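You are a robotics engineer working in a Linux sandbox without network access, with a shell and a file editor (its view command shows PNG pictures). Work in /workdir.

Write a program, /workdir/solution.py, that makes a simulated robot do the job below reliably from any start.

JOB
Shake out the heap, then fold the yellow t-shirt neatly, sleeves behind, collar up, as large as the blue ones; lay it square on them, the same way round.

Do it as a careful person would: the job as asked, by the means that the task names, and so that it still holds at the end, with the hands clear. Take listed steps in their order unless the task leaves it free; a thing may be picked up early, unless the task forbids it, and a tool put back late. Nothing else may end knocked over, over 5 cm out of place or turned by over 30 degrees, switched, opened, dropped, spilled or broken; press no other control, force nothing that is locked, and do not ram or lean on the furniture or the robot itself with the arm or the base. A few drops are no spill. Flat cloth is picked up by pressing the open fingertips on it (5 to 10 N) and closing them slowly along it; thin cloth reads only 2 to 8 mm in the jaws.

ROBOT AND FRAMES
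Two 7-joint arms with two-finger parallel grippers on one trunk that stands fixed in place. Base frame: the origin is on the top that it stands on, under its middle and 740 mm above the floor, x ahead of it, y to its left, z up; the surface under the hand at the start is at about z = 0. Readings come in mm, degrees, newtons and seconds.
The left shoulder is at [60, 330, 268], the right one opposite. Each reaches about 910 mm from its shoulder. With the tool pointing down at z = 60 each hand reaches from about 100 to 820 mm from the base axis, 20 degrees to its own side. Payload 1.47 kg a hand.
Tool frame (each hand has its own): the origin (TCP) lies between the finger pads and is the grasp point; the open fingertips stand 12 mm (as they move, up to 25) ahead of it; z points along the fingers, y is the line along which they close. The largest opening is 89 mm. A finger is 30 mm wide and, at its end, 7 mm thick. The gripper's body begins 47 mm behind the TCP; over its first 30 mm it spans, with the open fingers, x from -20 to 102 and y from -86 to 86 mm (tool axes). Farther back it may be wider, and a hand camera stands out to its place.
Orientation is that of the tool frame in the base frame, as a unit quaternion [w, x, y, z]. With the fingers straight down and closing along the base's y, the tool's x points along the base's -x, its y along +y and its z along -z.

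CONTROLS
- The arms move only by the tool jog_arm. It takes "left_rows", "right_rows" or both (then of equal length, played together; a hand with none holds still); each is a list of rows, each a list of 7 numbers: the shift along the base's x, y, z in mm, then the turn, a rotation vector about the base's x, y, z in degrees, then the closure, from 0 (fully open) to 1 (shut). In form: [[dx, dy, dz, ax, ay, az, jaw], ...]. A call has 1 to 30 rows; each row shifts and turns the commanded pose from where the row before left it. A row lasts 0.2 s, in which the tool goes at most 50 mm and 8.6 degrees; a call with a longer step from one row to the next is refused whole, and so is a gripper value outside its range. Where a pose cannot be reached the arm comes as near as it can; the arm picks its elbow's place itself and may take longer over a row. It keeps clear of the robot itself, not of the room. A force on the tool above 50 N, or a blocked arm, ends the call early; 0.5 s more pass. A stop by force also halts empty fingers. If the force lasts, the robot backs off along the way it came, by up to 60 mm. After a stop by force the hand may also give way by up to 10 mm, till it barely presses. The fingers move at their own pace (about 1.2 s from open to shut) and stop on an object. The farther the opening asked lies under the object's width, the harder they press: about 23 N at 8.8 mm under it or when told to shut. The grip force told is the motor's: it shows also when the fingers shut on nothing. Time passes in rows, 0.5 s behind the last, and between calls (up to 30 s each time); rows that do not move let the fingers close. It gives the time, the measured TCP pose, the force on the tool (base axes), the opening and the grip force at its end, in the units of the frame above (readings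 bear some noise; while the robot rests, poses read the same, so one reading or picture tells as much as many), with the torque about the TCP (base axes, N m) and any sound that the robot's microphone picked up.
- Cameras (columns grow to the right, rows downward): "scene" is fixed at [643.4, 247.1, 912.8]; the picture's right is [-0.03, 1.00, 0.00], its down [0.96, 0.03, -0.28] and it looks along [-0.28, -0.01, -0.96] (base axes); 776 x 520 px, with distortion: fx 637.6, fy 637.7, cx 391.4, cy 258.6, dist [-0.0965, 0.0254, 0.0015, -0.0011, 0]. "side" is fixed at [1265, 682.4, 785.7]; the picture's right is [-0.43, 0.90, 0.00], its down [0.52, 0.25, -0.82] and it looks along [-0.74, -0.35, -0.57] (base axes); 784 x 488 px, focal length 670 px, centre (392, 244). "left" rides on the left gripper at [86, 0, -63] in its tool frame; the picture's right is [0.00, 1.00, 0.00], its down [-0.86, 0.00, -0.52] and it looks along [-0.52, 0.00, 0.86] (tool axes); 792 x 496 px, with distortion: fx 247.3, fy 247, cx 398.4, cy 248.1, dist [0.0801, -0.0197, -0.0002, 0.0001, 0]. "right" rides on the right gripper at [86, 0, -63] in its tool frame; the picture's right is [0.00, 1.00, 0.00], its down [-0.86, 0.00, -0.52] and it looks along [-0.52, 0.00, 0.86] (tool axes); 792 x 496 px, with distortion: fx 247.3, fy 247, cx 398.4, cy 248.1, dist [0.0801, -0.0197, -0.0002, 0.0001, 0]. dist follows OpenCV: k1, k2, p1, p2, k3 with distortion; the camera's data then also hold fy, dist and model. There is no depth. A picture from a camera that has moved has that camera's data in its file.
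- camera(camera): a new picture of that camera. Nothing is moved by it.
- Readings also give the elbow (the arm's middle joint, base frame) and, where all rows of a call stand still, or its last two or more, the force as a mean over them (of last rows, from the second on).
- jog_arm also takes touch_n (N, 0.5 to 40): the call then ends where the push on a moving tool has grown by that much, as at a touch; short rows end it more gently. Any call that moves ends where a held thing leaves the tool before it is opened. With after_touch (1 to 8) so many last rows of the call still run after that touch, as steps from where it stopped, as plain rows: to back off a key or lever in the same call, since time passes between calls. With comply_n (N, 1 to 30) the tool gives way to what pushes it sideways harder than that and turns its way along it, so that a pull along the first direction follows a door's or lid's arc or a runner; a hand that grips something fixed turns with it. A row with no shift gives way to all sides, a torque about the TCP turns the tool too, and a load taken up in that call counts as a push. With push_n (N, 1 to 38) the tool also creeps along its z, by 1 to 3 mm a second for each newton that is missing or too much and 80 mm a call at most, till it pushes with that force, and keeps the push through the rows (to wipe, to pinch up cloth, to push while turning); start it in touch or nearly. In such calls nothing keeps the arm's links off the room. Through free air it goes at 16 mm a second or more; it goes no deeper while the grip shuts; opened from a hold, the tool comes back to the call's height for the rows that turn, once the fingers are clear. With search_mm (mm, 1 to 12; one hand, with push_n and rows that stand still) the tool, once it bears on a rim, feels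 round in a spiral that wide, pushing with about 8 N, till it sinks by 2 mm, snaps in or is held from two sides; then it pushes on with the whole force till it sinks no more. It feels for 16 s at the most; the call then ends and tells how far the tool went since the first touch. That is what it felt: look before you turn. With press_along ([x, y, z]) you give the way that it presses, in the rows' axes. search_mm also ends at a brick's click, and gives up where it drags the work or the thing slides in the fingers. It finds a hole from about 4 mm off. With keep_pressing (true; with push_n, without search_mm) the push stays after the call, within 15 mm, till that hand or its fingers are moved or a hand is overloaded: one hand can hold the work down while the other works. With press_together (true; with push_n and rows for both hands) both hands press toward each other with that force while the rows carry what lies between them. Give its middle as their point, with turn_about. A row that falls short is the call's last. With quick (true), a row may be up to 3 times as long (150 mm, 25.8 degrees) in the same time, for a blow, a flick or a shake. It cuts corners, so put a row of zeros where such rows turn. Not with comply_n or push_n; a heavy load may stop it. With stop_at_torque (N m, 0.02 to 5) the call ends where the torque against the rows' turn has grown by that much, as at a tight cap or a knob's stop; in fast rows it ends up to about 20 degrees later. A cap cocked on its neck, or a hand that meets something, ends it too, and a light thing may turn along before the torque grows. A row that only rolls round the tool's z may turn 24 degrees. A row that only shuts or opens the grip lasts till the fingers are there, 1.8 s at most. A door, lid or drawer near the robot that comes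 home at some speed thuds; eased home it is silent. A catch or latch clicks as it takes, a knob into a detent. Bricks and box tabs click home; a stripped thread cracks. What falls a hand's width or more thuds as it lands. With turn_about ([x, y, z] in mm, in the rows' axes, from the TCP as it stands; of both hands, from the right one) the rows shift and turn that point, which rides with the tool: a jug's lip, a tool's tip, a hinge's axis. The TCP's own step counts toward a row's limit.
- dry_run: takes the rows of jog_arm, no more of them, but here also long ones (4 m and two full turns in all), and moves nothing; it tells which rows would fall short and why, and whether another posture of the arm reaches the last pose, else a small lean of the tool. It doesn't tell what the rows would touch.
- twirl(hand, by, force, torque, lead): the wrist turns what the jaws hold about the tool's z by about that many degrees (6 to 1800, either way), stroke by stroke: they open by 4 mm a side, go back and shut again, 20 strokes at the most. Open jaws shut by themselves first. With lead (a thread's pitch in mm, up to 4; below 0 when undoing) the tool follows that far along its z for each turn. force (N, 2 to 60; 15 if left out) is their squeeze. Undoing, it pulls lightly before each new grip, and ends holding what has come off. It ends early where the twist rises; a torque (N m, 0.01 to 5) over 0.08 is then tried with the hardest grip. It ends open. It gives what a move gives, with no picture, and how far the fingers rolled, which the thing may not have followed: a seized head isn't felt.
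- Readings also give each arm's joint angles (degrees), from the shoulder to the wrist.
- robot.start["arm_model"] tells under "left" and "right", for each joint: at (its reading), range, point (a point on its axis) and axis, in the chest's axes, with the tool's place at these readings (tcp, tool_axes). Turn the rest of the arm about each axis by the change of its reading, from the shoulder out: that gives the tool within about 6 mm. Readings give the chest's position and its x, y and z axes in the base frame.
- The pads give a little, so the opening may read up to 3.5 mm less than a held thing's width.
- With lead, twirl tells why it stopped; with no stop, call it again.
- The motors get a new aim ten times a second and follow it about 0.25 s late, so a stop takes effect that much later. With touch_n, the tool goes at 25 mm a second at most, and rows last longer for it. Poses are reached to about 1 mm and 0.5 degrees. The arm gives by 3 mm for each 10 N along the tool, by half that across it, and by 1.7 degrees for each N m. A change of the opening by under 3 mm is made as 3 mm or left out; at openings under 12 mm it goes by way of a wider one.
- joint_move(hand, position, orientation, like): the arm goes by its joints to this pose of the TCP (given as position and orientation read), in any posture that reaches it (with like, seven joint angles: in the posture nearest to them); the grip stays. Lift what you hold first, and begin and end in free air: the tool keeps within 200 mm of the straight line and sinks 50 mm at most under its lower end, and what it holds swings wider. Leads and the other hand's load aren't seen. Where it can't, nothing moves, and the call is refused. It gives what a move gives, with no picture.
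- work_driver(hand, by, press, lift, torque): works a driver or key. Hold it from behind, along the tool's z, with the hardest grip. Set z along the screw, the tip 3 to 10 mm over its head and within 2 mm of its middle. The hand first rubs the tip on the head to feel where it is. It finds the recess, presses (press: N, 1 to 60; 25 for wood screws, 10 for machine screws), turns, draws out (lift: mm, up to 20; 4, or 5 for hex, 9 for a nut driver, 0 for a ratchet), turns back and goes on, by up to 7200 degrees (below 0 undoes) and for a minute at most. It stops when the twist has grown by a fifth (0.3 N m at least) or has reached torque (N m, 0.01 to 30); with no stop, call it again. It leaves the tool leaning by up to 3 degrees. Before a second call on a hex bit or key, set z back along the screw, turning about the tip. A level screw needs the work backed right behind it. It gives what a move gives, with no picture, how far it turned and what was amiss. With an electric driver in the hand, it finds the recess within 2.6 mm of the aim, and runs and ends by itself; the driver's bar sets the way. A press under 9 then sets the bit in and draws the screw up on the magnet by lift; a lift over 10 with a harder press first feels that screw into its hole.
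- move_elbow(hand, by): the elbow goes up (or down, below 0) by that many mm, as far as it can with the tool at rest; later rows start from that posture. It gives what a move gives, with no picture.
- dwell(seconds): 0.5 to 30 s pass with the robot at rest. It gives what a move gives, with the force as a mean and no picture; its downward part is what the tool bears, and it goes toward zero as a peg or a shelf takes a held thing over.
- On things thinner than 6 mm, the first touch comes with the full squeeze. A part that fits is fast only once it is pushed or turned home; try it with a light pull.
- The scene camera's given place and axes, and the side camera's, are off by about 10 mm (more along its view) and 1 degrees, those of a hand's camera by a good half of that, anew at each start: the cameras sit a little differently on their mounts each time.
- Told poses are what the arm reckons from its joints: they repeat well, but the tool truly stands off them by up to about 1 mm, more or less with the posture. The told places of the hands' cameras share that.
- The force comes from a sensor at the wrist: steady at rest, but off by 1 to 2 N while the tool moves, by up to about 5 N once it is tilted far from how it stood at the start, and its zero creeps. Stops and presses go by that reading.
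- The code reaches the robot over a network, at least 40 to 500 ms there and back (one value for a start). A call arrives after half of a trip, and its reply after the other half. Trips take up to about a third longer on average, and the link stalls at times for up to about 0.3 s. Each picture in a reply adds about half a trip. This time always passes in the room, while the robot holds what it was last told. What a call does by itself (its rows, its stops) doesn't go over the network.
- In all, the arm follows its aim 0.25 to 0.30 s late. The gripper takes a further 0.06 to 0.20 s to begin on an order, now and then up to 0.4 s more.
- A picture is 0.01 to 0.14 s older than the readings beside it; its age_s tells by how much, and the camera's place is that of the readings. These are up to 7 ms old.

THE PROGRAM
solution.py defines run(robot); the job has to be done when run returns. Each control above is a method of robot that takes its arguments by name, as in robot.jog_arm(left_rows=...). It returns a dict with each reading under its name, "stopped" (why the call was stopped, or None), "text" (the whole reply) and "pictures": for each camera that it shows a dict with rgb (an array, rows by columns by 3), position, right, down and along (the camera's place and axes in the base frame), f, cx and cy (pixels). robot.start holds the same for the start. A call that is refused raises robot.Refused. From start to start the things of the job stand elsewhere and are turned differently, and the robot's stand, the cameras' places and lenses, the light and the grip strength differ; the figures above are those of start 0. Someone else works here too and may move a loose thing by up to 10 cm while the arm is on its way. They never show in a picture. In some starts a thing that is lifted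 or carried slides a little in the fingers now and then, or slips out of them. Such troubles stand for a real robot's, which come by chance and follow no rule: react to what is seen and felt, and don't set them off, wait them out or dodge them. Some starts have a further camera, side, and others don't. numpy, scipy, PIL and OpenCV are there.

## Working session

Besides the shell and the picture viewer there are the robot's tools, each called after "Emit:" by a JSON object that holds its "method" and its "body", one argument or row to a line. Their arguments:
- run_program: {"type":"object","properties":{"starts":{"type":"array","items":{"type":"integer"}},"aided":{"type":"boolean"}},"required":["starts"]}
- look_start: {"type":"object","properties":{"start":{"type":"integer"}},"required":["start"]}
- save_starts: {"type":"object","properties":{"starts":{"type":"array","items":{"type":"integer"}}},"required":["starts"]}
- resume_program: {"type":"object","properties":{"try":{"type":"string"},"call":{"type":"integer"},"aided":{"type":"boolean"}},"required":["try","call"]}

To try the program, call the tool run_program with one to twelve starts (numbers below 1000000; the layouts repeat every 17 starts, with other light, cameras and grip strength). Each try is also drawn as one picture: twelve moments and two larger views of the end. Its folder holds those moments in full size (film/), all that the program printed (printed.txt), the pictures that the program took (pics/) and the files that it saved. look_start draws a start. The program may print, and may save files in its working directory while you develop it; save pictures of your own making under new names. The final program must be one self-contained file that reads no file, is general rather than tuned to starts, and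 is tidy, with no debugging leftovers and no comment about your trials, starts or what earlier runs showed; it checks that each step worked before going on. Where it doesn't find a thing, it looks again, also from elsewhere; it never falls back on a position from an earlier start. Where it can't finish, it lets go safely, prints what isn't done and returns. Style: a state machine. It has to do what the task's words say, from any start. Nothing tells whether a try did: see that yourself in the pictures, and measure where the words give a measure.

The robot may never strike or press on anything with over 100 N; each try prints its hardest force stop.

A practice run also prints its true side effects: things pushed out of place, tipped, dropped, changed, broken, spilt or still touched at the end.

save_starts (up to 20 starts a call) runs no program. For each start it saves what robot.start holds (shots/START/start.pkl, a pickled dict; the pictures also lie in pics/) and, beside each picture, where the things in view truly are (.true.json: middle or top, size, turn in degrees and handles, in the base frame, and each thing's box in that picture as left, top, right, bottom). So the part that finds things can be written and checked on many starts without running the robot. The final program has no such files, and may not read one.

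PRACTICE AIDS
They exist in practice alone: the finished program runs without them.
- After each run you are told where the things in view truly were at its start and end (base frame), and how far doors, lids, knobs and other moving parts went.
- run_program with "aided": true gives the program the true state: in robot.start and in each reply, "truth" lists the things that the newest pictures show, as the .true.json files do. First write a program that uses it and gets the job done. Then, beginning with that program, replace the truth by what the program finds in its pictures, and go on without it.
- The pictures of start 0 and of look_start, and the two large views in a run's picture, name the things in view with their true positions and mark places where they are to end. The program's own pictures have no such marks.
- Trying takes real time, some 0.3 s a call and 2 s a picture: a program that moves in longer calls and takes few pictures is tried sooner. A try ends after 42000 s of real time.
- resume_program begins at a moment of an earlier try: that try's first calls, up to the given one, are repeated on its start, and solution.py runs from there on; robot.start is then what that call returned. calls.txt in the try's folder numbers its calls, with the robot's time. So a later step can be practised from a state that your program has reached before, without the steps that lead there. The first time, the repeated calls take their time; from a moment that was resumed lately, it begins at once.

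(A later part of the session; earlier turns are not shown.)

```bash
cd /workdir && cat src/e_moves.py
```

```text
# ---------------------------------------------------------------- moving the hands

PINCH_FORCE, TAUT = 5.0, 3.0
GIVE = 12.0                 # the hands come this much nearer again once the cloth is taut
HANDLING = 12.0             # the cost of having to take the shirt once more
DEPTH = 11.0                # how far inside an edge the middle of the jaws is set
HOVER = 105.0
STEEPEST = 54.0             # the most that the tool may lean in a pinch


class Reach:
    """A coarse table of how hard it is for a hand to be at a place, with its best lean."""
    LEVELS = np.array([5, 140, 280, 420, 560, 700])
    LINE = np.arange(-960, 961, 40.0)

    def __init__(self, planner, hand):
        arm = planner.arms[hand]
        self.base = arm.base
        cells = np.stack(np.meshgrid(self.LINE, self.LINE, self.LEVELS, indexing="ij"), -1)
        near = (norm(cells[..., :2]) < 960) & (planner.room.on_table(cells + arm.base) > -330)
        away = cells[near]
        costs = np.full(len(away), 40.0)
        for extra, swivel in ((0, 0), (25, 0), (-25, 0), (0, 0.6), (0, -0.6), (0, 1.1), (0, -1.1)):
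            hard = (costs > 2) & (norm(away) < (850 if swivel else 1200))
            low, around = away[hard, 2] < 100, bearing(away[hard])
            lean = np.minimum(easy_lean(away[hard]) + extra, np.where(low, STEEPEST, 90))
            q, miss = arm.postures(away[hard] + arm.base, tool_down(around, lean, around), swivel)
            strain = planner.strain(hand, q, miss, planner.columns[other(hand)])
            costs[hard] = np.minimum(costs[hard], strain + (lean / np.where(low, 25, 70)) ** 2 + 2 * swivel ** 2)
        self.costs = np.full(near.shape, 40.0)
        self.costs[near] = np.minimum(costs + (np.maximum(240 - norm(away[:, :2]), 0) / 55) ** 2, 40)

    def cost(self, points):
        x, y, z = np.moveaxis(points - self.base, -1, 0)
        index = [(x - self.LINE[0]) / 40, (y - self.LINE[0]) / 40, np.interp(z, self.LEVELS, range(len(self.LEVELS)))]
        return ndi.map_coordinates(self.costs, np.reshape(index, (3, -1)), order=1, mode="nearest").reshape(x.shape)

    def path_cost(self, paths):
        """The worst cost along paths (..., stages, 3); the arm cannot sweep through the pole."""
        away = paths - self.base
        beside, beyond = away @ np.cross(UP, -self.base) > 0, away @ unit(-self.base) > norm(self.base) - 40
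        swept = (beside[..., 1:] != beside[..., :-1]) & (beyond[..., 1:] | beyond[..., :-1])
        return self.cost(paths).max(-1) + 40 * swept.any(-1)

    def bones(self, points):
        """Roughly where the arm is, from the upper arm to the gripper, with its hand at these points."""
        away, shoulder = points - self.base, self.base + 268 * UP
        lean = np.radians(easy_lean(away))[..., None]
        back = np.cos(lean) * UP - np.sin(lean) * unit(away * [1, 1, 0])
        wrist = points + 272 * back
        span = wrist - shoulder
        rise = np.sqrt(np.maximum(345 ** 2 - norm(span) ** 2 / 4, 0))[..., None]
        elbow = shoulder + 0.46 * span + rise * unit(UP - unit(span) * unit(span)[..., 2:])
        return np.stack([(shoulder + elbow) / 2, elbow, (2 * elbow + wrist) / 3, (elbow + 2 * wrist) / 3, wrist,
                         points + 170 * back, points + 70 * back], -2)


class Grip:
    """A grasp of an edge with all its layers: one finger stands on the cloth and stays there,
    the other is set down beside the cloth and sweeps the edge against the first."""

    def __init__(self, edge, outward, depth=DEPTH, play=15.0):
        self.outward, self.opening, self.play = unit(at_height(outward, 0)), 2 * depth + 12, play
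        self.middle = edge - depth * self.outward
        self.held = self.middle - 0.4 * self.opening * self.outward

    def yaws(self, base):
        """The tool's yaws that close the jaws across the edge, the easier first. A tool that has to lean
        far must close across its lean instead, so that both fingers touch."""
        radial = bearing(self.held - base)
        turn = wrap(2 * (bearing(self.outward) + 90 - radial)) / 2
        allowed = np.interp(easy_lean(self.middle - base), [3, 15, 35], [90, 45, 12])
        if allowed < 90:
            return [radial + np.clip(turn, -allowed, allowed)]
        return [radial + turn, radial + turn - np.copysign(180, turn)]

    def keys(self, yaw, base):
        pitch = min(22 + easy_lean(self.middle - base), STEEPEST)
        lean = -6 * (self.outward @ heading(yaw + 90)) * heading(yaw + 90)
        return [Key(self.middle + UP * HOVER, yaw, (12, pitch + 10, self.play + 10), lean),
                Key(self.middle, yaw, (0, pitch, self.play), lean)]


def lean_apart(keys):
    """Where two hands come close, point their fingers toward each other so that the wrists have room."""
    for rank, pair in enumerate(zip(*keys.values()) if len(keys) == 2 else ()):
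        for key, partner in (pair, pair[::-1]):
            toward = (partner.position - key.position) * [1, 1, 0]
            lean = np.clip((230 - norm(toward)) / 5, 0, 18) * unit(toward)
            key.lean = key.lean + ((lean @ heading(key.yaw)) * heading(key.yaw) if rank == 1 else lean)
    return keys


class Handler:
    """Moves the hands about, looks with them, pinches cloth and lets it go."""

    def __init__(self, body, room):
        self.body, self.room = body, room
        self.planner = Planner(body.arms, room)
        self.rng = self.planner.rng
        self.reach = {hand: Reach(self.planner, hand) for hand in HANDS}
        self.bases = {hand: arm.base for hand, arm in body.arms.items()}
        self.stance = None      # the postures of the last look

    def free(self, points, over_edge=0.0, over_pile=0.0):
        """How far the points lie from the walls and the robot's feet, and from the table's edges and the pile,
        which they may overlap by so much."""
        gaps = [norm(points[..., :2] - post[:2]) - post[2] - 12 for post in self.planner.posts[:3]]
        return np.minimum.reduce(gaps + [self.room.from_walls(points), self.room.on_table(points) + over_edge,
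                                         self.room.pile.outside(points) + over_pile])

    def footing(self, points):
        """How far the points lie from where the fingers find nothing level to press on."""
        return np.minimum(self.free(points, 0, 500), np.abs(self.room.pile.outside(points)))

    def pair_cost(self, left, right):
        """How hard it is for the two hands to go along these paths (..., stages, 3) without the arms meeting."""
        cost = np.array(self.reach["left"].path_cost(left) + self.reach["right"].path_cost(right))
        near = cost < 40
        left, right = self.reach["left"].bones(left[near]), self.reach["right"].bones(right[near])
        cost[near] += (np.maximum(175 - sphere_gaps(left, 0, right, 0).min((1, 2)), 0) / 20) ** 2
        return cost

    # ---- going about with empty hands

    def steps(self, goals):
        """Joint moves that bring the hands to these postures in turn; where they block each other, one steps aside."""
        body, planner = self.body, self.planner

        def orders():
            yield list(goals.items())
            yield list(goals.items())[::-1]
            for hand in HANDS * 3:
                busy = np.linspace(body.posture(other(hand)), goals[other(hand)], 9)
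                refuge = self.aside(hand, busy, False)
                if refuge is not None:
                    yield [(hand, refuge), (other(hand), goals[other(hand)]), (hand, goals[hand])]
            for hand, last in zip(HANDS * 4, np.repeat(HANDS * 2, 2)):
                yield [*((arm, planner.tucked(arm)) for arm in (hand, other(hand))),
                       *((arm, goals[arm]) for arm in (other(last), last))]

        for order in orders():
            stands = {hand: body.posture(hand) for hand in HANDS}
            steps = []
            for hand, goal in order:
                if np.abs(goal - stands[hand]).max() < 0.02:
                    continue
                others = body.arms[other(hand)].spheres(stands[other(hand)][None])[0]
                clear = planner.clearance(hand, goal[None], others)[0] > 4
                route = planner.route(hand, stands[hand], goal, others, HOVER) if clear else None
                if route is None:
                    break
                steps += [(hand, posture) for posture in route]
                stands[hand] = goal
            else:
                return steps
        raise Trouble("there is no free way for the arms")

    def travel(self, goals):
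        """Bring empty hands to these postures, planning anew where an arm comes out otherwise than asked."""
        goals = {**{hand: self.body.posture(hand) for hand in HANDS}, **goals}
        for _ in range(4):
            for hand, posture in self.steps(goals):
                self.body.swing(hand, posture)
                arrived = posture is goals[hand] or np.array_equal(posture, goals[hand])
                if arrived:
                    goals[hand] = self.body.posture(hand)
                if np.abs(self.body.posture(hand) - posture).max() > 0.2:
                    break
            else:
                return
        raise Trouble("the arms do not take the postures asked")

    def resting(self, hand, count):
        """Postures in which an empty hand may wait, its present one first, and their misses."""
        arm, rng = self.body.arms[hand], self.rng
        around = rng.uniform(-150, 150, count)
        places = arm.base + heading(around) * rng.uniform(220, 500, (count, 1)) + UP * rng.uniform(180, 310, (count, 1))
        q, miss = arm.postures(places, tool_down(around + rng.uniform(-60, 60, count)), rng.normal(0, 0.3, count))
        miss += 99 * ~arm.plain(q)
        q[0], miss[0] = self.body.posture(hand), 0
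        return q, miss

    def aside(self, hand, postures, carrying=True):
        """A posture for an idle hand, clear of the other arm in these postures and of what hangs from it; or None."""
        arm, now = self.body.arms[hand], self.body.posture(hand)
        q, miss = self.resting(hand, 250)
        busy = self.body.arms[other(hand)].spheres(postures)[:, 4:]
        cloth = np.array([at_height(p, z) for p in busy[:, -1] for z in np.arange(0, p[2], 130)])
        centres = arm.spheres(q)[:, 4:]
        gap = sphere_gaps(centres, RADII[4:], busy.reshape(-1, 3), np.tile(RADII[4:], len(busy))).min(1)
        brush = sphere_gaps(centres, RADII[4:], cloth, 0).min(1) if carrying else np.inf
        strain = self.planner.strain(hand, q, miss)
        cost = strain + (np.maximum(70 - gap, 0) / 20) ** 2 + (np.maximum(150 - brush, 0) / 50) ** 2 + self.effort(now, q)
        cost[0] -= 1
        best = cost.argmin()
        return q[best] if gap[best] > 20 and strain[best] < 10 else None

    @staticmethod
    def effort(start, goals):
        """How far the postures are from the start; swinging the whole arm round counts most, above all past the pole."""
        past_pole = (goals[..., 0] + 0.7 * goals[..., 2] > 1.85) != (start[0] + 0.7 * start[2] > 1.85)
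        return 0.5 * np.abs(goals - start).max(-1) + 0.8 * (goals[..., 0] - start[0]) ** 2 + 4 * past_pole

    def lookout(self, hand, points, weights, others, watcher=None):
        """A posture in which the hand's camera sees the most of the points, from as steeply above as can be."""
        arm, count = self.body.arms[hand], 260
        middle = np.average(points, 0, weights + 1e-6)
        size = np.clip(norm(points - middle).max(), 170, 330)
        eyes = middle + self.rng.normal(size=(count, 3)) * [130, 130, 0]
        eyes += (arm.base - middle) * self.rng.uniform(0, 0.7, (count, 1)) ** 2
        eyes[:, 2] = size * self.rng.uniform(1.15, 1.9, count).clip(260 / size, 600 / size)
        level = tool_down(bearing(eyes - arm.base) + self.rng.uniform(-130, 130, count))
        aim = unit(middle + self.rng.normal(size=(count, 3)) * [40, 40, 0] - eyes)
        pivot = np.cross(level @ unit([-0.33, 0, 0.94]), aim)
        frames = spin(unit(pivot) * np.arcsin(norm(pivot))[:, None]) @ level
        places = eyes - frames @ CAMERA_PLACE
        q, miss = arm.postures(places, frames, self.rng.normal(0, 0.3, count))
        miss += 99 * ~arm.plain(q)
        if watcher is not None:
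            # The second arm may as well stay where it is, or step aside, if it cannot see more.
            q[:40], miss[:40] = self.resting(hand, 40)
            places[:40], frames[:40] = arm.pose(q[:40])
            eyes = places + frames @ CAMERA_PLACE
        centres = arm.spheres(q)
        local = (points - eyes[:, None]) @ frames @ CAMERA_AXES.T
        seen = (np.abs(local[..., 0]) < 1.35 * local[..., 2]) & (np.abs(local[..., 1]) < 0.9 * local[..., 2])
        seen &= unhidden(eyes, points, own_blinds(centres, places, frames))
        seen &= unhidden(eyes, points, np.r_[POLE_SPHERES, with_radii(others, RADII + 12)])
        steep = np.abs(unit(eyes[:, None] - points)[..., 2])
        strain = self.planner.strain(hand, q, miss, others)
        cost = (strain + 100 * (strain > 5) + 0.5 * self.effort(self.body.posture(hand), q)
                + 12 * np.average(1 - seen * steep ** 1.5, 1, weights + 1e-6) + 30 * (places[:, 2] < 175))
        if watcher is not None:
            eye, watched = watcher
            cost += 25 * (~unhidden(np.tile(eye, (count, 1)), watched, with_radii(centres, RADII + 20))).mean(1)
        best = cost.argmin()
        return cost[best], q[best], eyes[best], seen[best]

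    def view(self, camera):
        """A new picture, with the spheres that may hide things in it."""
        view = self.body.look(camera)
        view.blinds = np.concatenate([POLE_SPHERES] + [
            own_blinds(self.body.spheres(hand), *self.body.pose(hand)) if hand == camera
            else with_radii(self.body.spheres(hand), RADII + 14) for hand in HANDS])
        return view

    def survey(self, points):
        """Views of the points from both hands and from the scene camera, the best first."""
        points = points[self.rng.permutation(len(points))[:90]]
        ones = np.ones(len(points))
        for _ in range(5):
            found = {hand: self.lookout(hand, points, ones, self.planner.columns[other(hand)]) for hand in HANDS}
            first = min(HANDS, key=lambda hand: found[hand][0])
            _, posture, eye, seen = found[first]
            others = self.body.arms[first].spheres(posture[None])[0]
            cost, second = self.lookout(other(first), points, ones + 5 * ~seen, others, (eye, points))[:2]
            if cost < 100:
                return self.views_from({other(first): second, first: posture})
        raise Trouble("the hands find no place to look from")

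    def views_from(self, stance):
        """The views with the arms in these postures; that of the arm named last comes first."""
        self.travel(stance)
        self.stance = stance
        return [self.view(camera) for camera in (*reversed(stance), "scene")]

    # ---- pinching and carrying

    def hands_for(self, grips):
        """Ways to give one grip or two to the hands: the easier first, with its cost."""
        places = np.array([[grip.middle] for grip in grips])
        if len(grips) == 1:
            ways = [(self.reach[hand].path_cost(places[0]), {hand: grips[0]}) for hand in HANDS]
        else:
            ways = zip(self.pair_cost(places, places[::-1]), (dict(zip(HANDS, grips)), dict(zip(HANDS, grips[::-1]))))
        return sorted((way for way in ways if way[0] < 38), key=lambda way: way[0])

    def plan(self, grips, *designs):
        """The best course that begins with these grips, or None.
        A design gives the keys after the pinch from a hand's name and its yaw there."""
        drafts = []
        for design, *yaws in itertools.product(designs, *(grip.yaws(self.bases[hand]) for hand, grip in grips.items())):
            keys = {hand: grips[hand].keys(yaw, self.bases[hand]) + design(hand, yaw) for hand, yaw in zip(grips, yaws)}
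            drafts.append(Course(self.planner, lean_apart(keys)).draft())
        drafts.sort(key=lambda course: course.cost)
        for done, course in enumerate(drafts[:3], 1):
            if course.polish().strain < 3 * done:
                break
        best = min(drafts, key=lambda course: course.cost + 1e6 * (course.strain > 10))
        if best.strain > 10:
            return None
        best.grips = grips
        self.planner.known[len(best.play)].append(best.settled)
        return best

    def approach(self, course):
        """Bring the hands to the course's first key, and an idle one out of the way."""
        goals = {hand: postures[0] for hand, postures in course.postures.items()}
        if len(goals) == 1:
            hand, = goals
            goals = {other(hand): self.aside(other(hand), course.postures[hand]), **goals}
            if goals[other(hand)] is None:
                raise Trouble("there is no place for the idle arm")
        self.travel(goals)
        self.check_course(course, 0)

    def go_on(self, course, key):
        return course.go_on(key, {hand: self.body.posture(hand) for hand in course.hands})

    def check_course(self, course, key):
        if not self.go_on(course, key):
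            raise Trouble("the arms cannot go on from the postures they took")

    def pinch(self, course):
        """Come down to the course's second key, press lightly and shut the jaws."""
        grips = course.grips
        down, openings = course.poses(1), {hand: grip.opening for hand, grip in grips.items()}
        near = {hand: (place + (sag(frame, openings[hand]) - sag(frame, 8.0)) * UP, frame)
                for hand, (place, frame) in down.items()}
        above = {hand: (place + 25 * UP, frame) for hand, (place, frame) in near.items()}
        Rows(self.body, grips).to(above, 150, openings, 3).to(near, 125).play()
        inward = {hand: frame[:, 1] * (frame[:, 1] @ (grips[hand].held - grips[hand].middle)) * [1, 1, 0]
                  for hand, (_, frame) in down.items()}
        Rows(self.body, grips).rest(3).by(inward, opening=0.0).play(push_n=PINCH_FORCE, press_along=[0, 0, -1])

    def holding(self, least=1.0):
        """The hands that have at least so much cloth between shut jaws."""
        return [hand for hand in HANDS if self.body.opening[hand] < 1 and self.body.width(hand) > least]

    def carry(self, course, stages, speeds, homeward=False):
        """Go through stages of the course. If the cloth slips from one hand, the other lays it down all the same:
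        at the course's end or, if homeward, where it was taken."""
        held = self.holding()
        try:
            Rows(self.body, course.hands).along(course, stages, speeds).play()
            if self.holding() != held:
                raise Slip("the cloth is no longer in the jaws")
        except Slip:
            if self.holding():
                hand = course.hands[0]
                key = int(min(stages, key=lambda stage: norm(course.poses(stage)[hand][0] - self.body.pose(hand)[0])))
                rest = range(key, 1, -1) if homeward else range(key, course.count - 2)
                Rows(self.body, course.hands).along(course, rest, 300).play()
                self.let_go(course, *((0.8, 0) if homeward else ()))
            raise

    def stretch(self, course, key):
        """Move the hands apart to a key's span, or till the cloth is taut, and narrow the rest of the course by as much.
        If the arms cannot go on so close together, one of them lets go."""
        wanted, rows = course.poses(key), Rows(self.body, HANDS)
        line = wanted["left"][0] - wanted["right"][0]
        ends = {hand: wanted[hand][0] + unit(line) * side * GIVE / 2 for hand, side in zip(HANDS, (1, -1))}
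        rows.by({hand: ends[hand] - self.body.pose(hand)[0] for hand in HANDS}, 50).play(touch_n=TAUT)
        short = norm(line) + GIVE - norm(self.body.pose("left")[0] - self.body.pose("right")[0])
        planned, settled = dict(course.places), course.settled
        for hand in HANDS:
            course.places[hand] = planned[hand] + unit(planned[other(hand)] - planned[hand]) * short / 2
        if not self.go_on(course, key):
            Rows(self.body, [min(HANDS, key=self.body.width)]).by(0 * UP, opening=40.0).play()
            course.places, course.settled = planned, settled
            Rows(self.body, HANDS).along(course, [key], 200).play()
            self.check_course(course, key)

    def let_go(self, course, *stages):
        """Open a little, stroke the pinched cloth flat on the way to the last key but one, and leave by the last."""
        stroke, leave = (course.poses(stage) for stage in stages or (course.count - 2, course.count - 1))
        gap = max(self.body.width(hand) for hand in course.hands) + 20
        rise = {hand: (sag(frame, gap + 6) - sag(frame, 0) + 0.5) * UP for hand, (_, frame) in stroke.items()}
        (Rows(self.body, course.hands).by(rise, opening=gap, least=2)
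         .to({hand: (place + rise[hand], frame) for hand, (place, frame) in stroke.items()}, 120)
         .to(leave, 250, WIDEST).play())

    def let_go_anywhere(self):
        """After a trouble: lower what hangs from the hands, open them and rise clear of the table."""
        body = self.body
        busy = [hand for hand in HANDS if body.opening[hand] < WIDEST - 5 or body.pose(hand)[0][2] < HOVER - 15]
        if not busy:
            return
        heights = {hand: body.pose(hand)[0][2] for hand in busy}
        down = {hand: self.vertical(hand, min(HOVER - heights[hand], 0) * bool(self.holding())) + UP for hand in busy}
        Rows(body, busy).by(down).by(2 * UP, opening={hand: max(body.opening[hand], 40) for hand in busy}, least=3).play()
        up = {hand: self.vertical(hand, max(HOVER + 20 - body.pose(hand)[0][2], 0)) + UP for hand in busy}
        Rows(body, busy).by(up, 150).by(2 * UP, opening=WIDEST, least=2).play()

    def vertical(self, hand, wanted):
        """As much of a shift straight up or down as the arm has room for."""
        arm, others, q = self.body.arms[hand], self.body.spheres(other(hand)), self.body.posture(hand)[None]
        (place, frame), reached = arm.pose(q), 0.0
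        allowed = max(self.planner.strain(hand, q, np.zeros(1), others)[0] + 2, 12)
        for shift in np.linspace(0, wanted, 9)[1:]:
            q, miss = arm.follow(q, place + shift * UP, frame, 3)
            if self.planner.strain(hand, q, miss, others)[0] > allowed:
                break
            reached = shift
        return reached * UP
```

```bash
cd /workdir && cat src/b_arm.py
```

```text
# ---------------------------------------------------------------- the arms and the room

# Spheres round the right arm standing upright: link, place from the shoulder, radius. The left is its mirror image.
LINK_SPHERES = np.array([
    (0, 0, 0, -225, 54), (0, 0, 0, -150, 46), (0, 0, 0, -70, 46), (0, 0, 15, 0, 50),
    (1, 0, 75, 0, 52), (1, 0, 80, 65, 50), (1, 0, 65, 135, 52), (1, 0, 0, 155, 48),
    (2, 10, 0, 225, 48), (2, 52, 15, 293, 48), (2, 52, -30, 293, 48),
    (3, 52, -80, 293, 48), (3, 15, -80, 345, 48), (3, -25, -60, 390, 48), (3, -25, 0, 400, 47),
    (4, -25, 0, 470, 44), (4, -25, -50, 555, 40), (4, -25, -55, 635, 42),
    (5, -25, 0, 635, 45), (5, -101, 0, 625, 48), (5, -101, 0, 700, 46)], float)
# A hand's place is that of its shut fingertips, this far ahead of the TCP.
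TIP = 25.0
# Spheres round the gripper and its camera, in tool axes from the fingertips.
TOOL_SPHERES = np.array([(0, 0, -155, 52), (0, 0, -110, 48), (0, 52, -73, 30), (0, -52, -73, 30),
                         (86, 0, -88, 24), (-45, 0, -115, 25), (0, 0, -35, 22)], float)
RADII = np.r_[LINK_SPHERES[:, 4], TOOL_SPHERES[:, 3]]
SHOULDER, WRIST, GRIPPER = 8, 17, len(LINK_SPHERES)   # where these parts end or begin among the spheres
FLOOR_GRACE = np.r_[[999] * SHOULDER, [12] * (GRIPPER - SHOULDER), 12, 12, 32, 32, 12, 12, 999]
POLE = [((0, 0, 0), (0, 0, 60), 50), ((45, 0, 100), (-100, 0, 100), 32),
        ((-5, 0, 120), (-160, 0, 780), 24), ((-110, -25, 825), (-110, 25, 825), 75)]
STRAIGHT_ELBOW = 26.0
ROOMY = 40.0        # a gap that leaves room to spare
TUCKED = np.array([0, -42, 0, 156, 0, 66, 0])     # joint angles with the arm drawn in
TABLE_LENGTH, TABLE_DEPTH = 1430.0, 810.0
SHELF_DEPTH, SHELF_HEIGHT, SHELF_MARGIN = 300.0, 678.0, 30.0


class Arm:
    """Kinematics of one arm, for many postures at once (radians)."""

    def __init__(self, model, chest, mirrored):
        self.at = np.radians(model["at"])
        self.limits = np.radians(model["range"])
        self.points = np.array(model["point"]) + chest
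        self.axes = unit(model["axis"])
        self.base = at_height(self.points[0], 0)
        self.tool = Rotation.from_matrix(np.array(model["tool_axes"]).T).as_matrix()
        self.tip = np.array(model["tcp"]) + chest + TIP * self.tool[:, 2]
        self.cross = np.array([np.cross(np.eye(3), a) for a in self.axes])
        self.cross2 = self.cross @ self.cross
        turns, shifts = self.chain(np.zeros((1, 7)))
        link = LINK_SPHERES[:, 0].astype(int)
        upright = self.points[0] + LINK_SPHERES[:, 1:4] * [1, -1 if mirrored else 1, 1]
        self.link = np.r_[link, np.full(len(TOOL_SPHERES), 6)]
        self.centres = np.r_[np.einsum("sab,sa->sb", turns[0, link], upright - shifts[0, link]),
                             self.tip + TOOL_SPHERES[:, :3] @ self.tool.T]

    def chain(self, q):
        d = (q - self.at)[..., None, None]
        turns = np.eye(3) + np.sin(d) * self.cross + (1 - np.cos(d)) * self.cross2
        shifts = self.points[..., None] - turns @ self.points[..., None]
        for j in range(1, 7):
            shifts[:, j] = shifts[:, j - 1] + turns[:, j - 1] @ shifts[:, j]
            turns[:, j] = turns[:, j - 1] @ turns[:, j]
        return turns, shifts[..., 0]

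    def pose(self, q):
        turns, shifts = self.chain(q)
        return turns[:, 6] @ self.tip + shifts[:, 6], turns[:, 6] @ self.tool

    def spheres(self, q):
        turns, shifts = self.chain(q)
        return np.einsum("nsab,sb->nsa", turns[:, self.link], self.centres) + shifts[:, self.link]

    def plainness(self, q):
        """Above 0 where a joint move can be trusted to end in the posture: the wrist is well ahead of the first axis."""
        wrist = self.spheres(q)[:, WRIST + 1] - self.base
        return np.minimum(200 * (q[:, 1] + 1), (wrist * heading(np.degrees(q[:, 0] * self.axes[0, 2]))).sum(1) - 110)

    def plain(self, q):
        return self.plainness(q) > 0

    def follow(self, q, position, frame, steps):
        """Go toward tool poses with the least joint motion, as the arm's controller does. Also gives the miss."""
        for _ in range(steps):
            turns, shifts = self.chain(q)
            tip = turns[:, 6] @ self.tip + shifts[:, 6]
            axes = (turns @ self.axes[..., None])[..., 0]
            levers = tip[:, None] - (turns @ self.points[..., None])[..., 0] - shifts
            jacobian = np.concatenate([np.cross(axes, levers), 200 * axes], 2)
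            m = frame @ np.swapaxes(turns[:, 6] @ self.tool, 1, 2)
            twist = np.stack([m[:, 2, 1] - m[:, 1, 2], m[:, 0, 2] - m[:, 2, 0], m[:, 1, 0] - m[:, 0, 1]], 1) / 2
            angle = np.arctan2(norm(twist), (np.einsum("nii->n", m) - 1) / 2)
            error = np.c_[position - tip, 200 * unit(twist) * angle[:, None]]
            gram = np.swapaxes(jacobian, 1, 2) @ jacobian + 30 * np.eye(6)
            dq = (jacobian @ np.linalg.solve(gram, error[..., None]))[..., 0]
            dq *= np.minimum(1, 0.5 / np.maximum(np.abs(dq).max(1), 1e-9))[:, None]
            q = np.clip(q + dq, self.limits[:, 0], self.limits[:, 1])
        return q, norm(error)

    def postures(self, position, frame, swivel):
        """An elbow-up posture for each tool pose, with the elbow swung out by about so much. Also gives the miss."""
        wrist = position - 272 * frame[:, :, 2] - self.points[0]
        around = np.arctan2(wrist[:, 1], wrist[:, 0])
        reach = np.clip(norm(wrist) - 50, 120, 620)
        hand = self.axes[0, 2]
        q = np.zeros((len(position), 7))
        q[:, 2] = swivel
        q[:, 0] = hand * around - 0.7 * q[:, 2]
        q[:, 3] = 0.4 + np.arccos((reach ** 2 - 298 ** 2 - 351 ** 2) / (2 * 298 * 351))
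        q[:, 1] = np.arctan2(norm(wrist[:, :2]), wrist[:, 2]) - 0.5 * q[:, 3]
        q[:, 5] = np.pi - q[:, 1] - q[:, 3]
        twist = turn_between(self.pose(q)[1], frame)
        q[:, 6] = -hand * twist[:, 2]
        return self.follow(np.clip(q, self.limits[:, 0], self.limits[:, 1]), position, frame, 14)


class Room:
    """The table, with a wall and shelves along one side, a wall at one end and a fan off the other."""

    def __init__(self, angle, end, wall):
        self.axes = np.array([heading(angle), heading(angle + 90), UP])   # to the free end, to the wall, up
        self.end, self.wall = end, wall
        self.pile = None

    def on_table(self, points):
        """How far inside the table's outline the points lie."""
        u, v = points @ self.axes[0] - self.end, points @ self.axes[1] - self.wall
        return np.minimum(np.minimum(-u, u + TABLE_LENGTH), np.minimum(-v, v + TABLE_DEPTH))

    def from_walls(self, points):
        return np.minimum(self.wall - points @ self.axes[1], points @ self.axes[0] - self.end + TABLE_LENGTH)

    def ground(self, points):
        """The height at which cloth would lie at these points: it drapes down from the pile."""
        if self.pile is None:
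            return 0 * points[..., 0]
        return self.pile.height * np.clip(0.85 - self.pile.outside(points) / 50, 0, 1)

    def gaps(self, centres):
        """The gap between each sphere of an arm and the nearest fixed thing."""
        u, v, z = np.moveaxis(centres @ self.axes.T - [self.end, self.wall, 0], -1, 0)
        beside, below = np.maximum(-SHELF_DEPTH - v, 0), np.maximum(SHELF_HEIGHT - z, 0)
        shelf = np.sqrt(beside ** 2 + below ** 2 + np.maximum(u - 10, 0) ** 2)
        along = np.maximum(np.minimum(np.abs(u + 215), np.abs(u + TABLE_LENGTH - 215)) - 25, 0)
        bracket = np.sqrt(along ** 2 + np.maximum(-255 - v, 0) ** 2 + np.maximum(SHELF_HEIGHT - 25 - z, 0) ** 2)
        fan = np.sqrt((u - 470) ** 2 + (v + 420) ** 2 + (z - 250) ** 2) - 260
        gap = np.minimum.reduce([shelf - SHELF_MARGIN, bracket - SHELF_MARGIN / 2, fan, -v, u + TABLE_LENGTH])
        for a, b, radius in POLE:
            gap = np.minimum(gap, segment_distance(centres, a, b) - radius)
        floor = np.hypot(z - self.ground(centres), np.minimum(self.on_table(centres), 0))
        return np.minimum(gap, floor + FLOOR_GRACE) - RADII


def sphere_gaps(a, a_radii, b, b_radii):
    """For each sphere of a, the gap to the nearest of b."""
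    squares = (a * a).sum(-1)[..., None] + (b * b).sum(-1)[..., None, :] - 2 * a @ np.swapaxes(b, -1, -2)
    return (np.sqrt(np.maximum(squares, 0)) - b_radii).min(-1) - a_radii


def sag(frame, opening):
    """How far the lowest corner of the fingertips of a leaning hand lies under their middle."""
    return np.abs(frame[..., 2, :2]) @ [15, opening / 2 + 4]


def easy_lean(away):
    """How far the tool had best lean outward at points this far from its arm's foot: more where high or far."""
    radius, z = norm(away[..., :2]), away[..., 2]
    return np.maximum(np.clip((z - 200) * 0.22, 0, 75) * np.clip((radius - 220) / 250, 0, 1),
                      np.clip((np.hypot(radius, 0.5 * z) - 660) * 0.27, 0, 70))


class Planner:
    """Finds postures and paths that keep the arms off the room, the pole and each other."""

    def __init__(self, arms, room):
        self.arms, self.room = arms, room
        self.rng = np.random.default_rng(0)
        self.known = collections.defaultdict(list)      # the settings of courses found so far, by their length
        # What stays of an arm wherever it is moved aside: its column and the room round its shoulder.
        rank = np.arange(len(RADII))
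        column = np.where(rank[:, None] < 4, UP * (45 + 70 * rank[:, None]),
                          55 * heading(60.0 * rank) + UP * (270 + 60 * ((rank[:, None] - 4) // 6)))
        self.columns = {hand: arm.base + column for hand, arm in arms.items()}
        # What hanging cloth has to pass: x, y and radius of the feet, the pole and the bar on it.
        self.posts = np.array([(*arm.base[:2], 52) for arm in arms.values()] + [(0, 0, 46), (-70, 0, 36)])

    def gaps(self, centres, others=None):
        """The gaps from an arm's spheres to the room, to its own shoulder and to the other arm's spheres."""
        own = sphere_gaps(centres[..., WRIST:, :], RADII[WRIST:], centres[..., :SHOULDER + 1, :], RADII[:SHOULDER + 1])
        between = [] if others is None else [sphere_gaps(centres, RADII, others, RADII)]
        return np.concatenate([self.room.gaps(centres)[..., 4:], own + 5, *between], -1)

    def clearance(self, hand, q, others=None):
        return self.gaps(self.arms[hand].spheres(q), others).min(-1)

    def faults(self, hand, q, miss, gaps):
        """What is amiss in each posture: 0 where there is room to spare, over 3 where it will not do."""
        limits = self.arms[hand].limits
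        spare = np.degrees(np.minimum(q - limits[:, 0], limits[:, 1] - q))
        spare[..., 3] = np.minimum(spare[..., 3], (np.degrees(q[..., 3]) - STRAIGHT_ELBOW) / 2)
        return np.maximum(np.concatenate([(ROOMY - gaps) / 9, (10 - spare) / 2.5, miss[..., None] / 3 - 1], -1), 0)

    def strain(self, hand, q, miss, others=None):
        """Under 1 for a posture with room to spare, over 10 for one that will not do."""
        return self.faults(hand, q, miss, self.gaps(self.arms[hand].spheres(q), others)).max(-1) ** 2

    def tucked(self, hand):
        """A posture with the arm drawn in and turned to where it has room."""
        q = np.radians(TUCKED + self.rng.normal(size=(12, 7)) * [50, 5, 5, 4, 5, 10, 30])
        return q[(self.clearance(hand, q, self.columns[other(hand)]) + 99 * self.arms[hand].plain(q)).argmax()]

    def route(self, hand, start, goal, others, floor):
        """Postures that lead from start to goal by straight joint moves, the hand staying above floor.
        Among the postures tried on the way are some with the arm tucked in, to turn past the pole."""
        arm = self.arms[hand]
        ends = np.array([start, goal])
        at_ends = self.clearance(hand, ends, others)
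        floor = min(floor, arm.pose(ends)[0][:, 2].min() - 15)

        def roomy(q):
            """Only near a tight start or goal may the arm be as tight as there."""
            least = (at_ends - 3 + 25 * np.abs(q[:, None] - ends).max(2)).min(1)
            return self.clearance(hand, q, others) > np.minimum(least, 22)

        def free(a, b):
            q = (a[:, None] + np.linspace(0, 1, 22)[:, None] * (b - a)[:, None]).reshape(-1, 7)
            ok = roomy(q) & (arm.pose(q)[0][:, 2] > floor)
            return ok.reshape(len(a), -1).all(1)

        if free(ends[:1], ends[1:])[0]:
            return [goal]
        trees = [[[start]], [[goal]]]
        for attempt in range(14):
            mix = self.rng.uniform(-0.1, 1.1, size=(150, 7))
            via = start + mix * (goal - start) + self.rng.normal(size=(150, 7)) * (0.2 + 0.06 * attempt)
            if attempt:
                via[:60, 1:6] = np.radians(TUCKED[1:6] + self.rng.normal(size=(60, 5)) * [12, 12, 9, 15, 20])
                via[:30, 0] = ends[np.arange(30) % 2, 0] + 0.15 * self.rng.normal(size=30)
            via = np.clip(via, arm.limits[:, 0] + 0.1, arm.limits[:, 1] - 0.1)
            via = via[roomy(via) & arm.plain(via)]
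            if not len(via):
                continue
            links = []
            for tree in trees:
                tips = np.array([branch[-1] for branch in tree])
                nearest = np.abs(via[:, None] - tips).max(2).argmin(1)
                links.append((nearest, free(tips[nearest], via)))
            both = np.flatnonzero(links[0][1] & links[1][1])
            if len(both):
                paths = [trees[0][links[0][0][i]] + [via[i]] + trees[1][links[1][0][i]][::-1] for i in both]
                path = min(paths, key=lambda path: np.abs(np.diff(path, axis=0)).max(1).sum())
                short = [start]
                while len(path) > 1:
                    reached = free(np.tile(path[0], (len(path) - 1, 1)), np.array(path[1:]))
                    path = path[1 + max(np.flatnonzero(reached), default=0):]
                    short.append(path[0])
                return short[1:]
            for tree, (nearest, ok) in zip(trees, links):
                tree += [tree[nearest[i]] + [via[i]] for i in np.flatnonzero(ok)[:25]]
        return None


class Key:
    """A key point of a hand's path. The tool points down at a yaw and leans along a level vector, in degrees.
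    The planner may add as much turn about the tool's x (roll), y (pitch) and z (swing) as given, and may shift
    the hands together along x, y and z and turn them about their middle by as much as they may roam.
    A key that leaves no turn open gets what the key before it gets."""

    def __init__(self, position, yaw, loose=(0, 0, 0), lean=0 * UP, roam=(0, 0, 0, 0)):
        self.position, self.yaw = np.array(position, float), float(yaw)
        self.loose, self.lean, self.roam = loose, lean, roam

    def frame(self):
        return tool_down(self.yaw, norm(self.lean), bearing(self.lean))


def between_keys(places, frames, stages):
    """Poses part of the way from key to key: stage 2.5 is midway between keys 2 and 3."""
    key = np.minimum(np.asarray(stages).astype(int), places.shape[-2] - 2)
    share = (stages - key)[..., None]
    turn = turn_between(frames[..., key, :, :], frames[..., key + 1, :, :])
    return ((1 - share) * places[..., key, :] + share * places[..., key + 1, :], spin(share * turn) @ frames[..., key, :, :])


class Course:
    """The way of one hand or both along their keys. What the keys leave open is settled by numbers from -1 to 1:
    for each hand the swivel of its elbow at the start and its turns at each key, then the roaming at each key."""

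    def __init__(self, planner, keys):
        self.planner, self.hands = planner, list(keys)
        self.places, self.yaws, self.loose, self.wanted = (
            {hand: np.array([part(key) for key in keys[hand]], float) for hand in keys}
            for part in (lambda key: key.position, lambda key: key.yaw, lambda key: key.loose, Key.frame))
        self.roam = np.array([key.roam for key in keys[self.hands[0]]], float)
        self.count = count = len(self.roam)
        self.leads = np.maximum.accumulate(np.arange(count) * self.loose[self.hands[0]].any(1))
        self.play = np.concatenate([np.r_[1, self.loose[hand].ravel()] for hand in keys] + [self.roam.ravel()])
        self.owners = np.r_[np.tile(np.r_[0, np.repeat(range(count), 3)], len(keys)), np.repeat(range(count), 4)]
        index = np.arange(len(self.play))
        self.numbers = {hand: np.r_[index[k * (1 + 3 * count):][:1 + 3 * count], index[-4 * count:]] for k, hand in enumerate(keys)}
        legs = np.max([np.maximum(norm(np.diff(self.places[hand], axis=0)) / 70, np.abs(np.diff(self.yaws[hand])) / 20)
                       for hand in keys], 0)
        self.stages = np.r_[0, np.concatenate([key + np.linspace(0, 1, int(leg) + 2)[1:] for key, leg in enumerate(legs)])]
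        self.begun = None       # the arms' postures at the first of the stages, once they are on their way
        self.grips = self.settled = self.postures = self.strain = self.cost = None

    def key_poses(self, hand, numbers):
        turns = (numbers[:, 1:1 + 3 * self.count].reshape(-1, self.count, 3) * self.loose[hand])[:, self.leads]
        roams = (numbers[:, -4 * self.count:].reshape(-1, self.count, 4) * self.roam)[:, self.leads]
        axes = np.radians(turns[..., None, :]) * tool_down(self.yaws[hand])
        both = spin(np.radians(roams[..., 3:]) * UP)
        frames = both @ spin(axes[..., 2]) @ spin(axes[..., 0] + axes[..., 1]) @ self.wanted[hand]
        middle = np.mean(list(self.places.values()), 0)
        places = middle + roams[..., :3] + (both @ (self.places[hand] - middle)[..., None])[..., 0]
        return places + sag(frames, 0.0)[..., None] * UP, frames

    def poses(self, stage):
        """Each hand's place and frame at a key, or part of the way on to the next."""
        keys = {hand: self.key_poses(hand, self.settled[None, self.numbers[hand]]) for hand in self.hands}
        return {hand: between_keys(places[0], frames[0], np.float64(stage)) for hand, (places, frames) in keys.items()}

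    def track(self, hand, numbers):
        """One arm's postures, spheres and faults at all stages, and what else is not to its liking."""
        planner, arm = self.planner, self.planner.arms[hand]
        places, frames = self.key_poses(hand, numbers)
        if self.begun:
            q, miss = np.tile(self.begun[hand], (len(numbers), 1)), np.zeros(len(numbers))
            places[:, int(self.stages[0])], frames[:, int(self.stages[0])] = arm.pose(q)
        else:
            q, miss = arm.postures(places[:, 0], frames[:, 0], 1.3 * numbers[:, 0])
            miss = np.maximum(miss, 13 - 0.4 * arm.plainness(q))
        places, frames = between_keys(places, frames, self.stages)
        steps = [(q, miss)]
        for stage in range(1, len(self.stages)):
            steps.append(arm.follow(steps[-1][0], places[:, stage], frames[:, stage], 3))
        q, miss = (np.stack(part, 1) for part in zip(*steps))
        centres = arm.spheres(q.reshape(-1, 7)).reshape(*miss.shape, -1, 3)
        gaps = planner.gaps(centres, planner.columns[other(hand)] if len(self.hands) == 1 else None)
        angles = np.degrees(q)
        # The controller is hard to foretell with the elbow shut or swung far out, or with the wrist straight.
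        unsure = np.maximum(np.c_[angles[..., 3] - 145, np.abs(angles[..., 2]) - 75, 25 - np.abs(angles[..., 5])], 0) / 20
        dislikes = np.c_[unsure, 0.8 * np.diff(q, axis=1).reshape(len(q), -1), 0.5 * numbers]
        return q, centres, planner.faults(hand, q, miss, gaps).reshape(len(q), -1), dislikes

    def judge(self, settings):
        """For many settings of the numbers: the residuals of each arm and of the pair, the strain and the postures."""
        faults, dislikes, postures, centres = {}, {}, {}, {}
        for hand in self.hands:
            numbers, back = np.unique(settings[:, self.numbers[hand]], axis=0, return_inverse=True)
            postures[hand], centres[hand], faults[hand], dislikes[hand] = (part[back.ravel()] for part in self.track(hand, numbers))
        if len(self.hands) == 2:
            left, right = centres["left"], centres["right"]
            cloth = left[..., -1:, :2] + np.linspace(0, 1, 6)[:, None] * (right - left)[..., -1:, :2]
            gaps = np.concatenate([sphere_gaps(left, RADII, right, RADII),
                                   sphere_gaps(cloth, -20, self.planner.posts[:, :2], self.planner.posts[:, 2])], -1)
            faults["pair"] = np.maximum(ROOMY - gaps, 0).reshape(len(gaps), -1) / 9
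        residuals = {part: np.c_[0.6 * amiss ** 1.5, dislikes.get(part, amiss[:, :0])] for part, amiss in faults.items()}
        return residuals, np.max([amiss.max(1) for amiss in faults.values()], 0) ** 2, postures

    def choose(self, settings):
        """Keep the best of these settings."""
        residuals, strains, postures = self.judge(settings)
        costs = sum((part ** 2).sum(1) for part in residuals.values())
        best = costs.argmin()
        self.settled, self.strain, self.cost = settings[best], strains[best], costs[best]
        self.postures = {hand: postures[hand][best] for hand in self.hands}

    def draft(self, count=64):
        """Settle the numbers roughly: draw some round an easy lean, and pair the best of each hand.
        Those of earlier courses are tried too."""
        rng, settings = self.planner.rng, np.zeros((count, len(self.play)))
        for hand in self.hands:
            away, loose = self.places[hand] - self.planner.arms[hand].base, np.maximum(self.loose[hand], 1)
            easy = np.einsum("kab,ka->kb", tool_down(self.yaws[hand]), easy_lean(away)[:, None] * heading(bearing(away) - 90))
            drift = (0.85 * rng.normal(size=(count, 1, 3)) + 0.35 * rng.normal(size=(count, self.count, 3))) * np.linspace(0, 1.5, count)[:, None, None]
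            turns = np.clip(easy / loose, -1, 1) + 0.5 * drift * np.minimum(loose, 50) / loose
            settings[:, self.numbers[hand][:1 + turns[0].size]] = np.c_[0.45 * rng.normal(size=count), turns.reshape(count, -1)]
        settings = np.clip(settings, -1, 1) * (self.play > 0)
        residuals, pairs = self.judge(settings)[0], np.zeros((7 ** len(self.hands), len(self.play)))
        for hand, ranks in zip(self.hands, np.indices([7] * len(self.hands))):
            best = np.argsort((residuals[hand] ** 2).sum(1))[ranks.ravel()]
            pairs[:, self.numbers[hand]] = settings[best][:, self.numbers[hand]]
        self.choose(np.array([*pairs, *self.planner.known[len(self.play)][-12:]]) * (self.play > 0))
        return self

    def polish(self, rounds=14):
        """Improve the numbers by damped least squares."""
        nudges = 0.02 * np.eye(len(self.play))[self.play > 0]
        for done in range(rounds):
            cost, now = self.cost, self.settled
            residuals = np.concatenate(list(self.judge(np.r_[[now], now + nudges])[0].values()), 1)
            slopes = residuals[1:] - residuals[0]
            pull = -slopes @ residuals[0]
            free = np.sign(pull) * now[self.play > 0] < 1
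            gram = slopes[free] @ slopes[free].T
            steps = [np.linalg.solve(gram + damping * np.eye(len(gram)), pull[free]) @ nudges[free]
                     for damping in 2e-5 * max(cost, 10) * 4.0 ** np.arange(-1, 6)]
            self.choose(np.clip(now + np.r_[[0 * now], steps], -1, 1))
            if self.cost > cost - max(0.04 * cost, 0.4) or (self.strain > 14 and self.cost * (self.cost / cost) ** (rounds - done) > 600):
                break
        return self

    def go_on(self, key, postures):
        """Reckon the rest of the way anew from the arms' true postures at a key. Tells whether it can be done."""
        self.begun, self.stages, self.play = postures, self.stages[self.stages >= key], self.play * (self.owners > key)
        planned = self.strain
        self.choose(self.settled[None])
        if self.strain > max(planned + 1.5, 5):
            self.polish(5)
        return self.strain < 14
```

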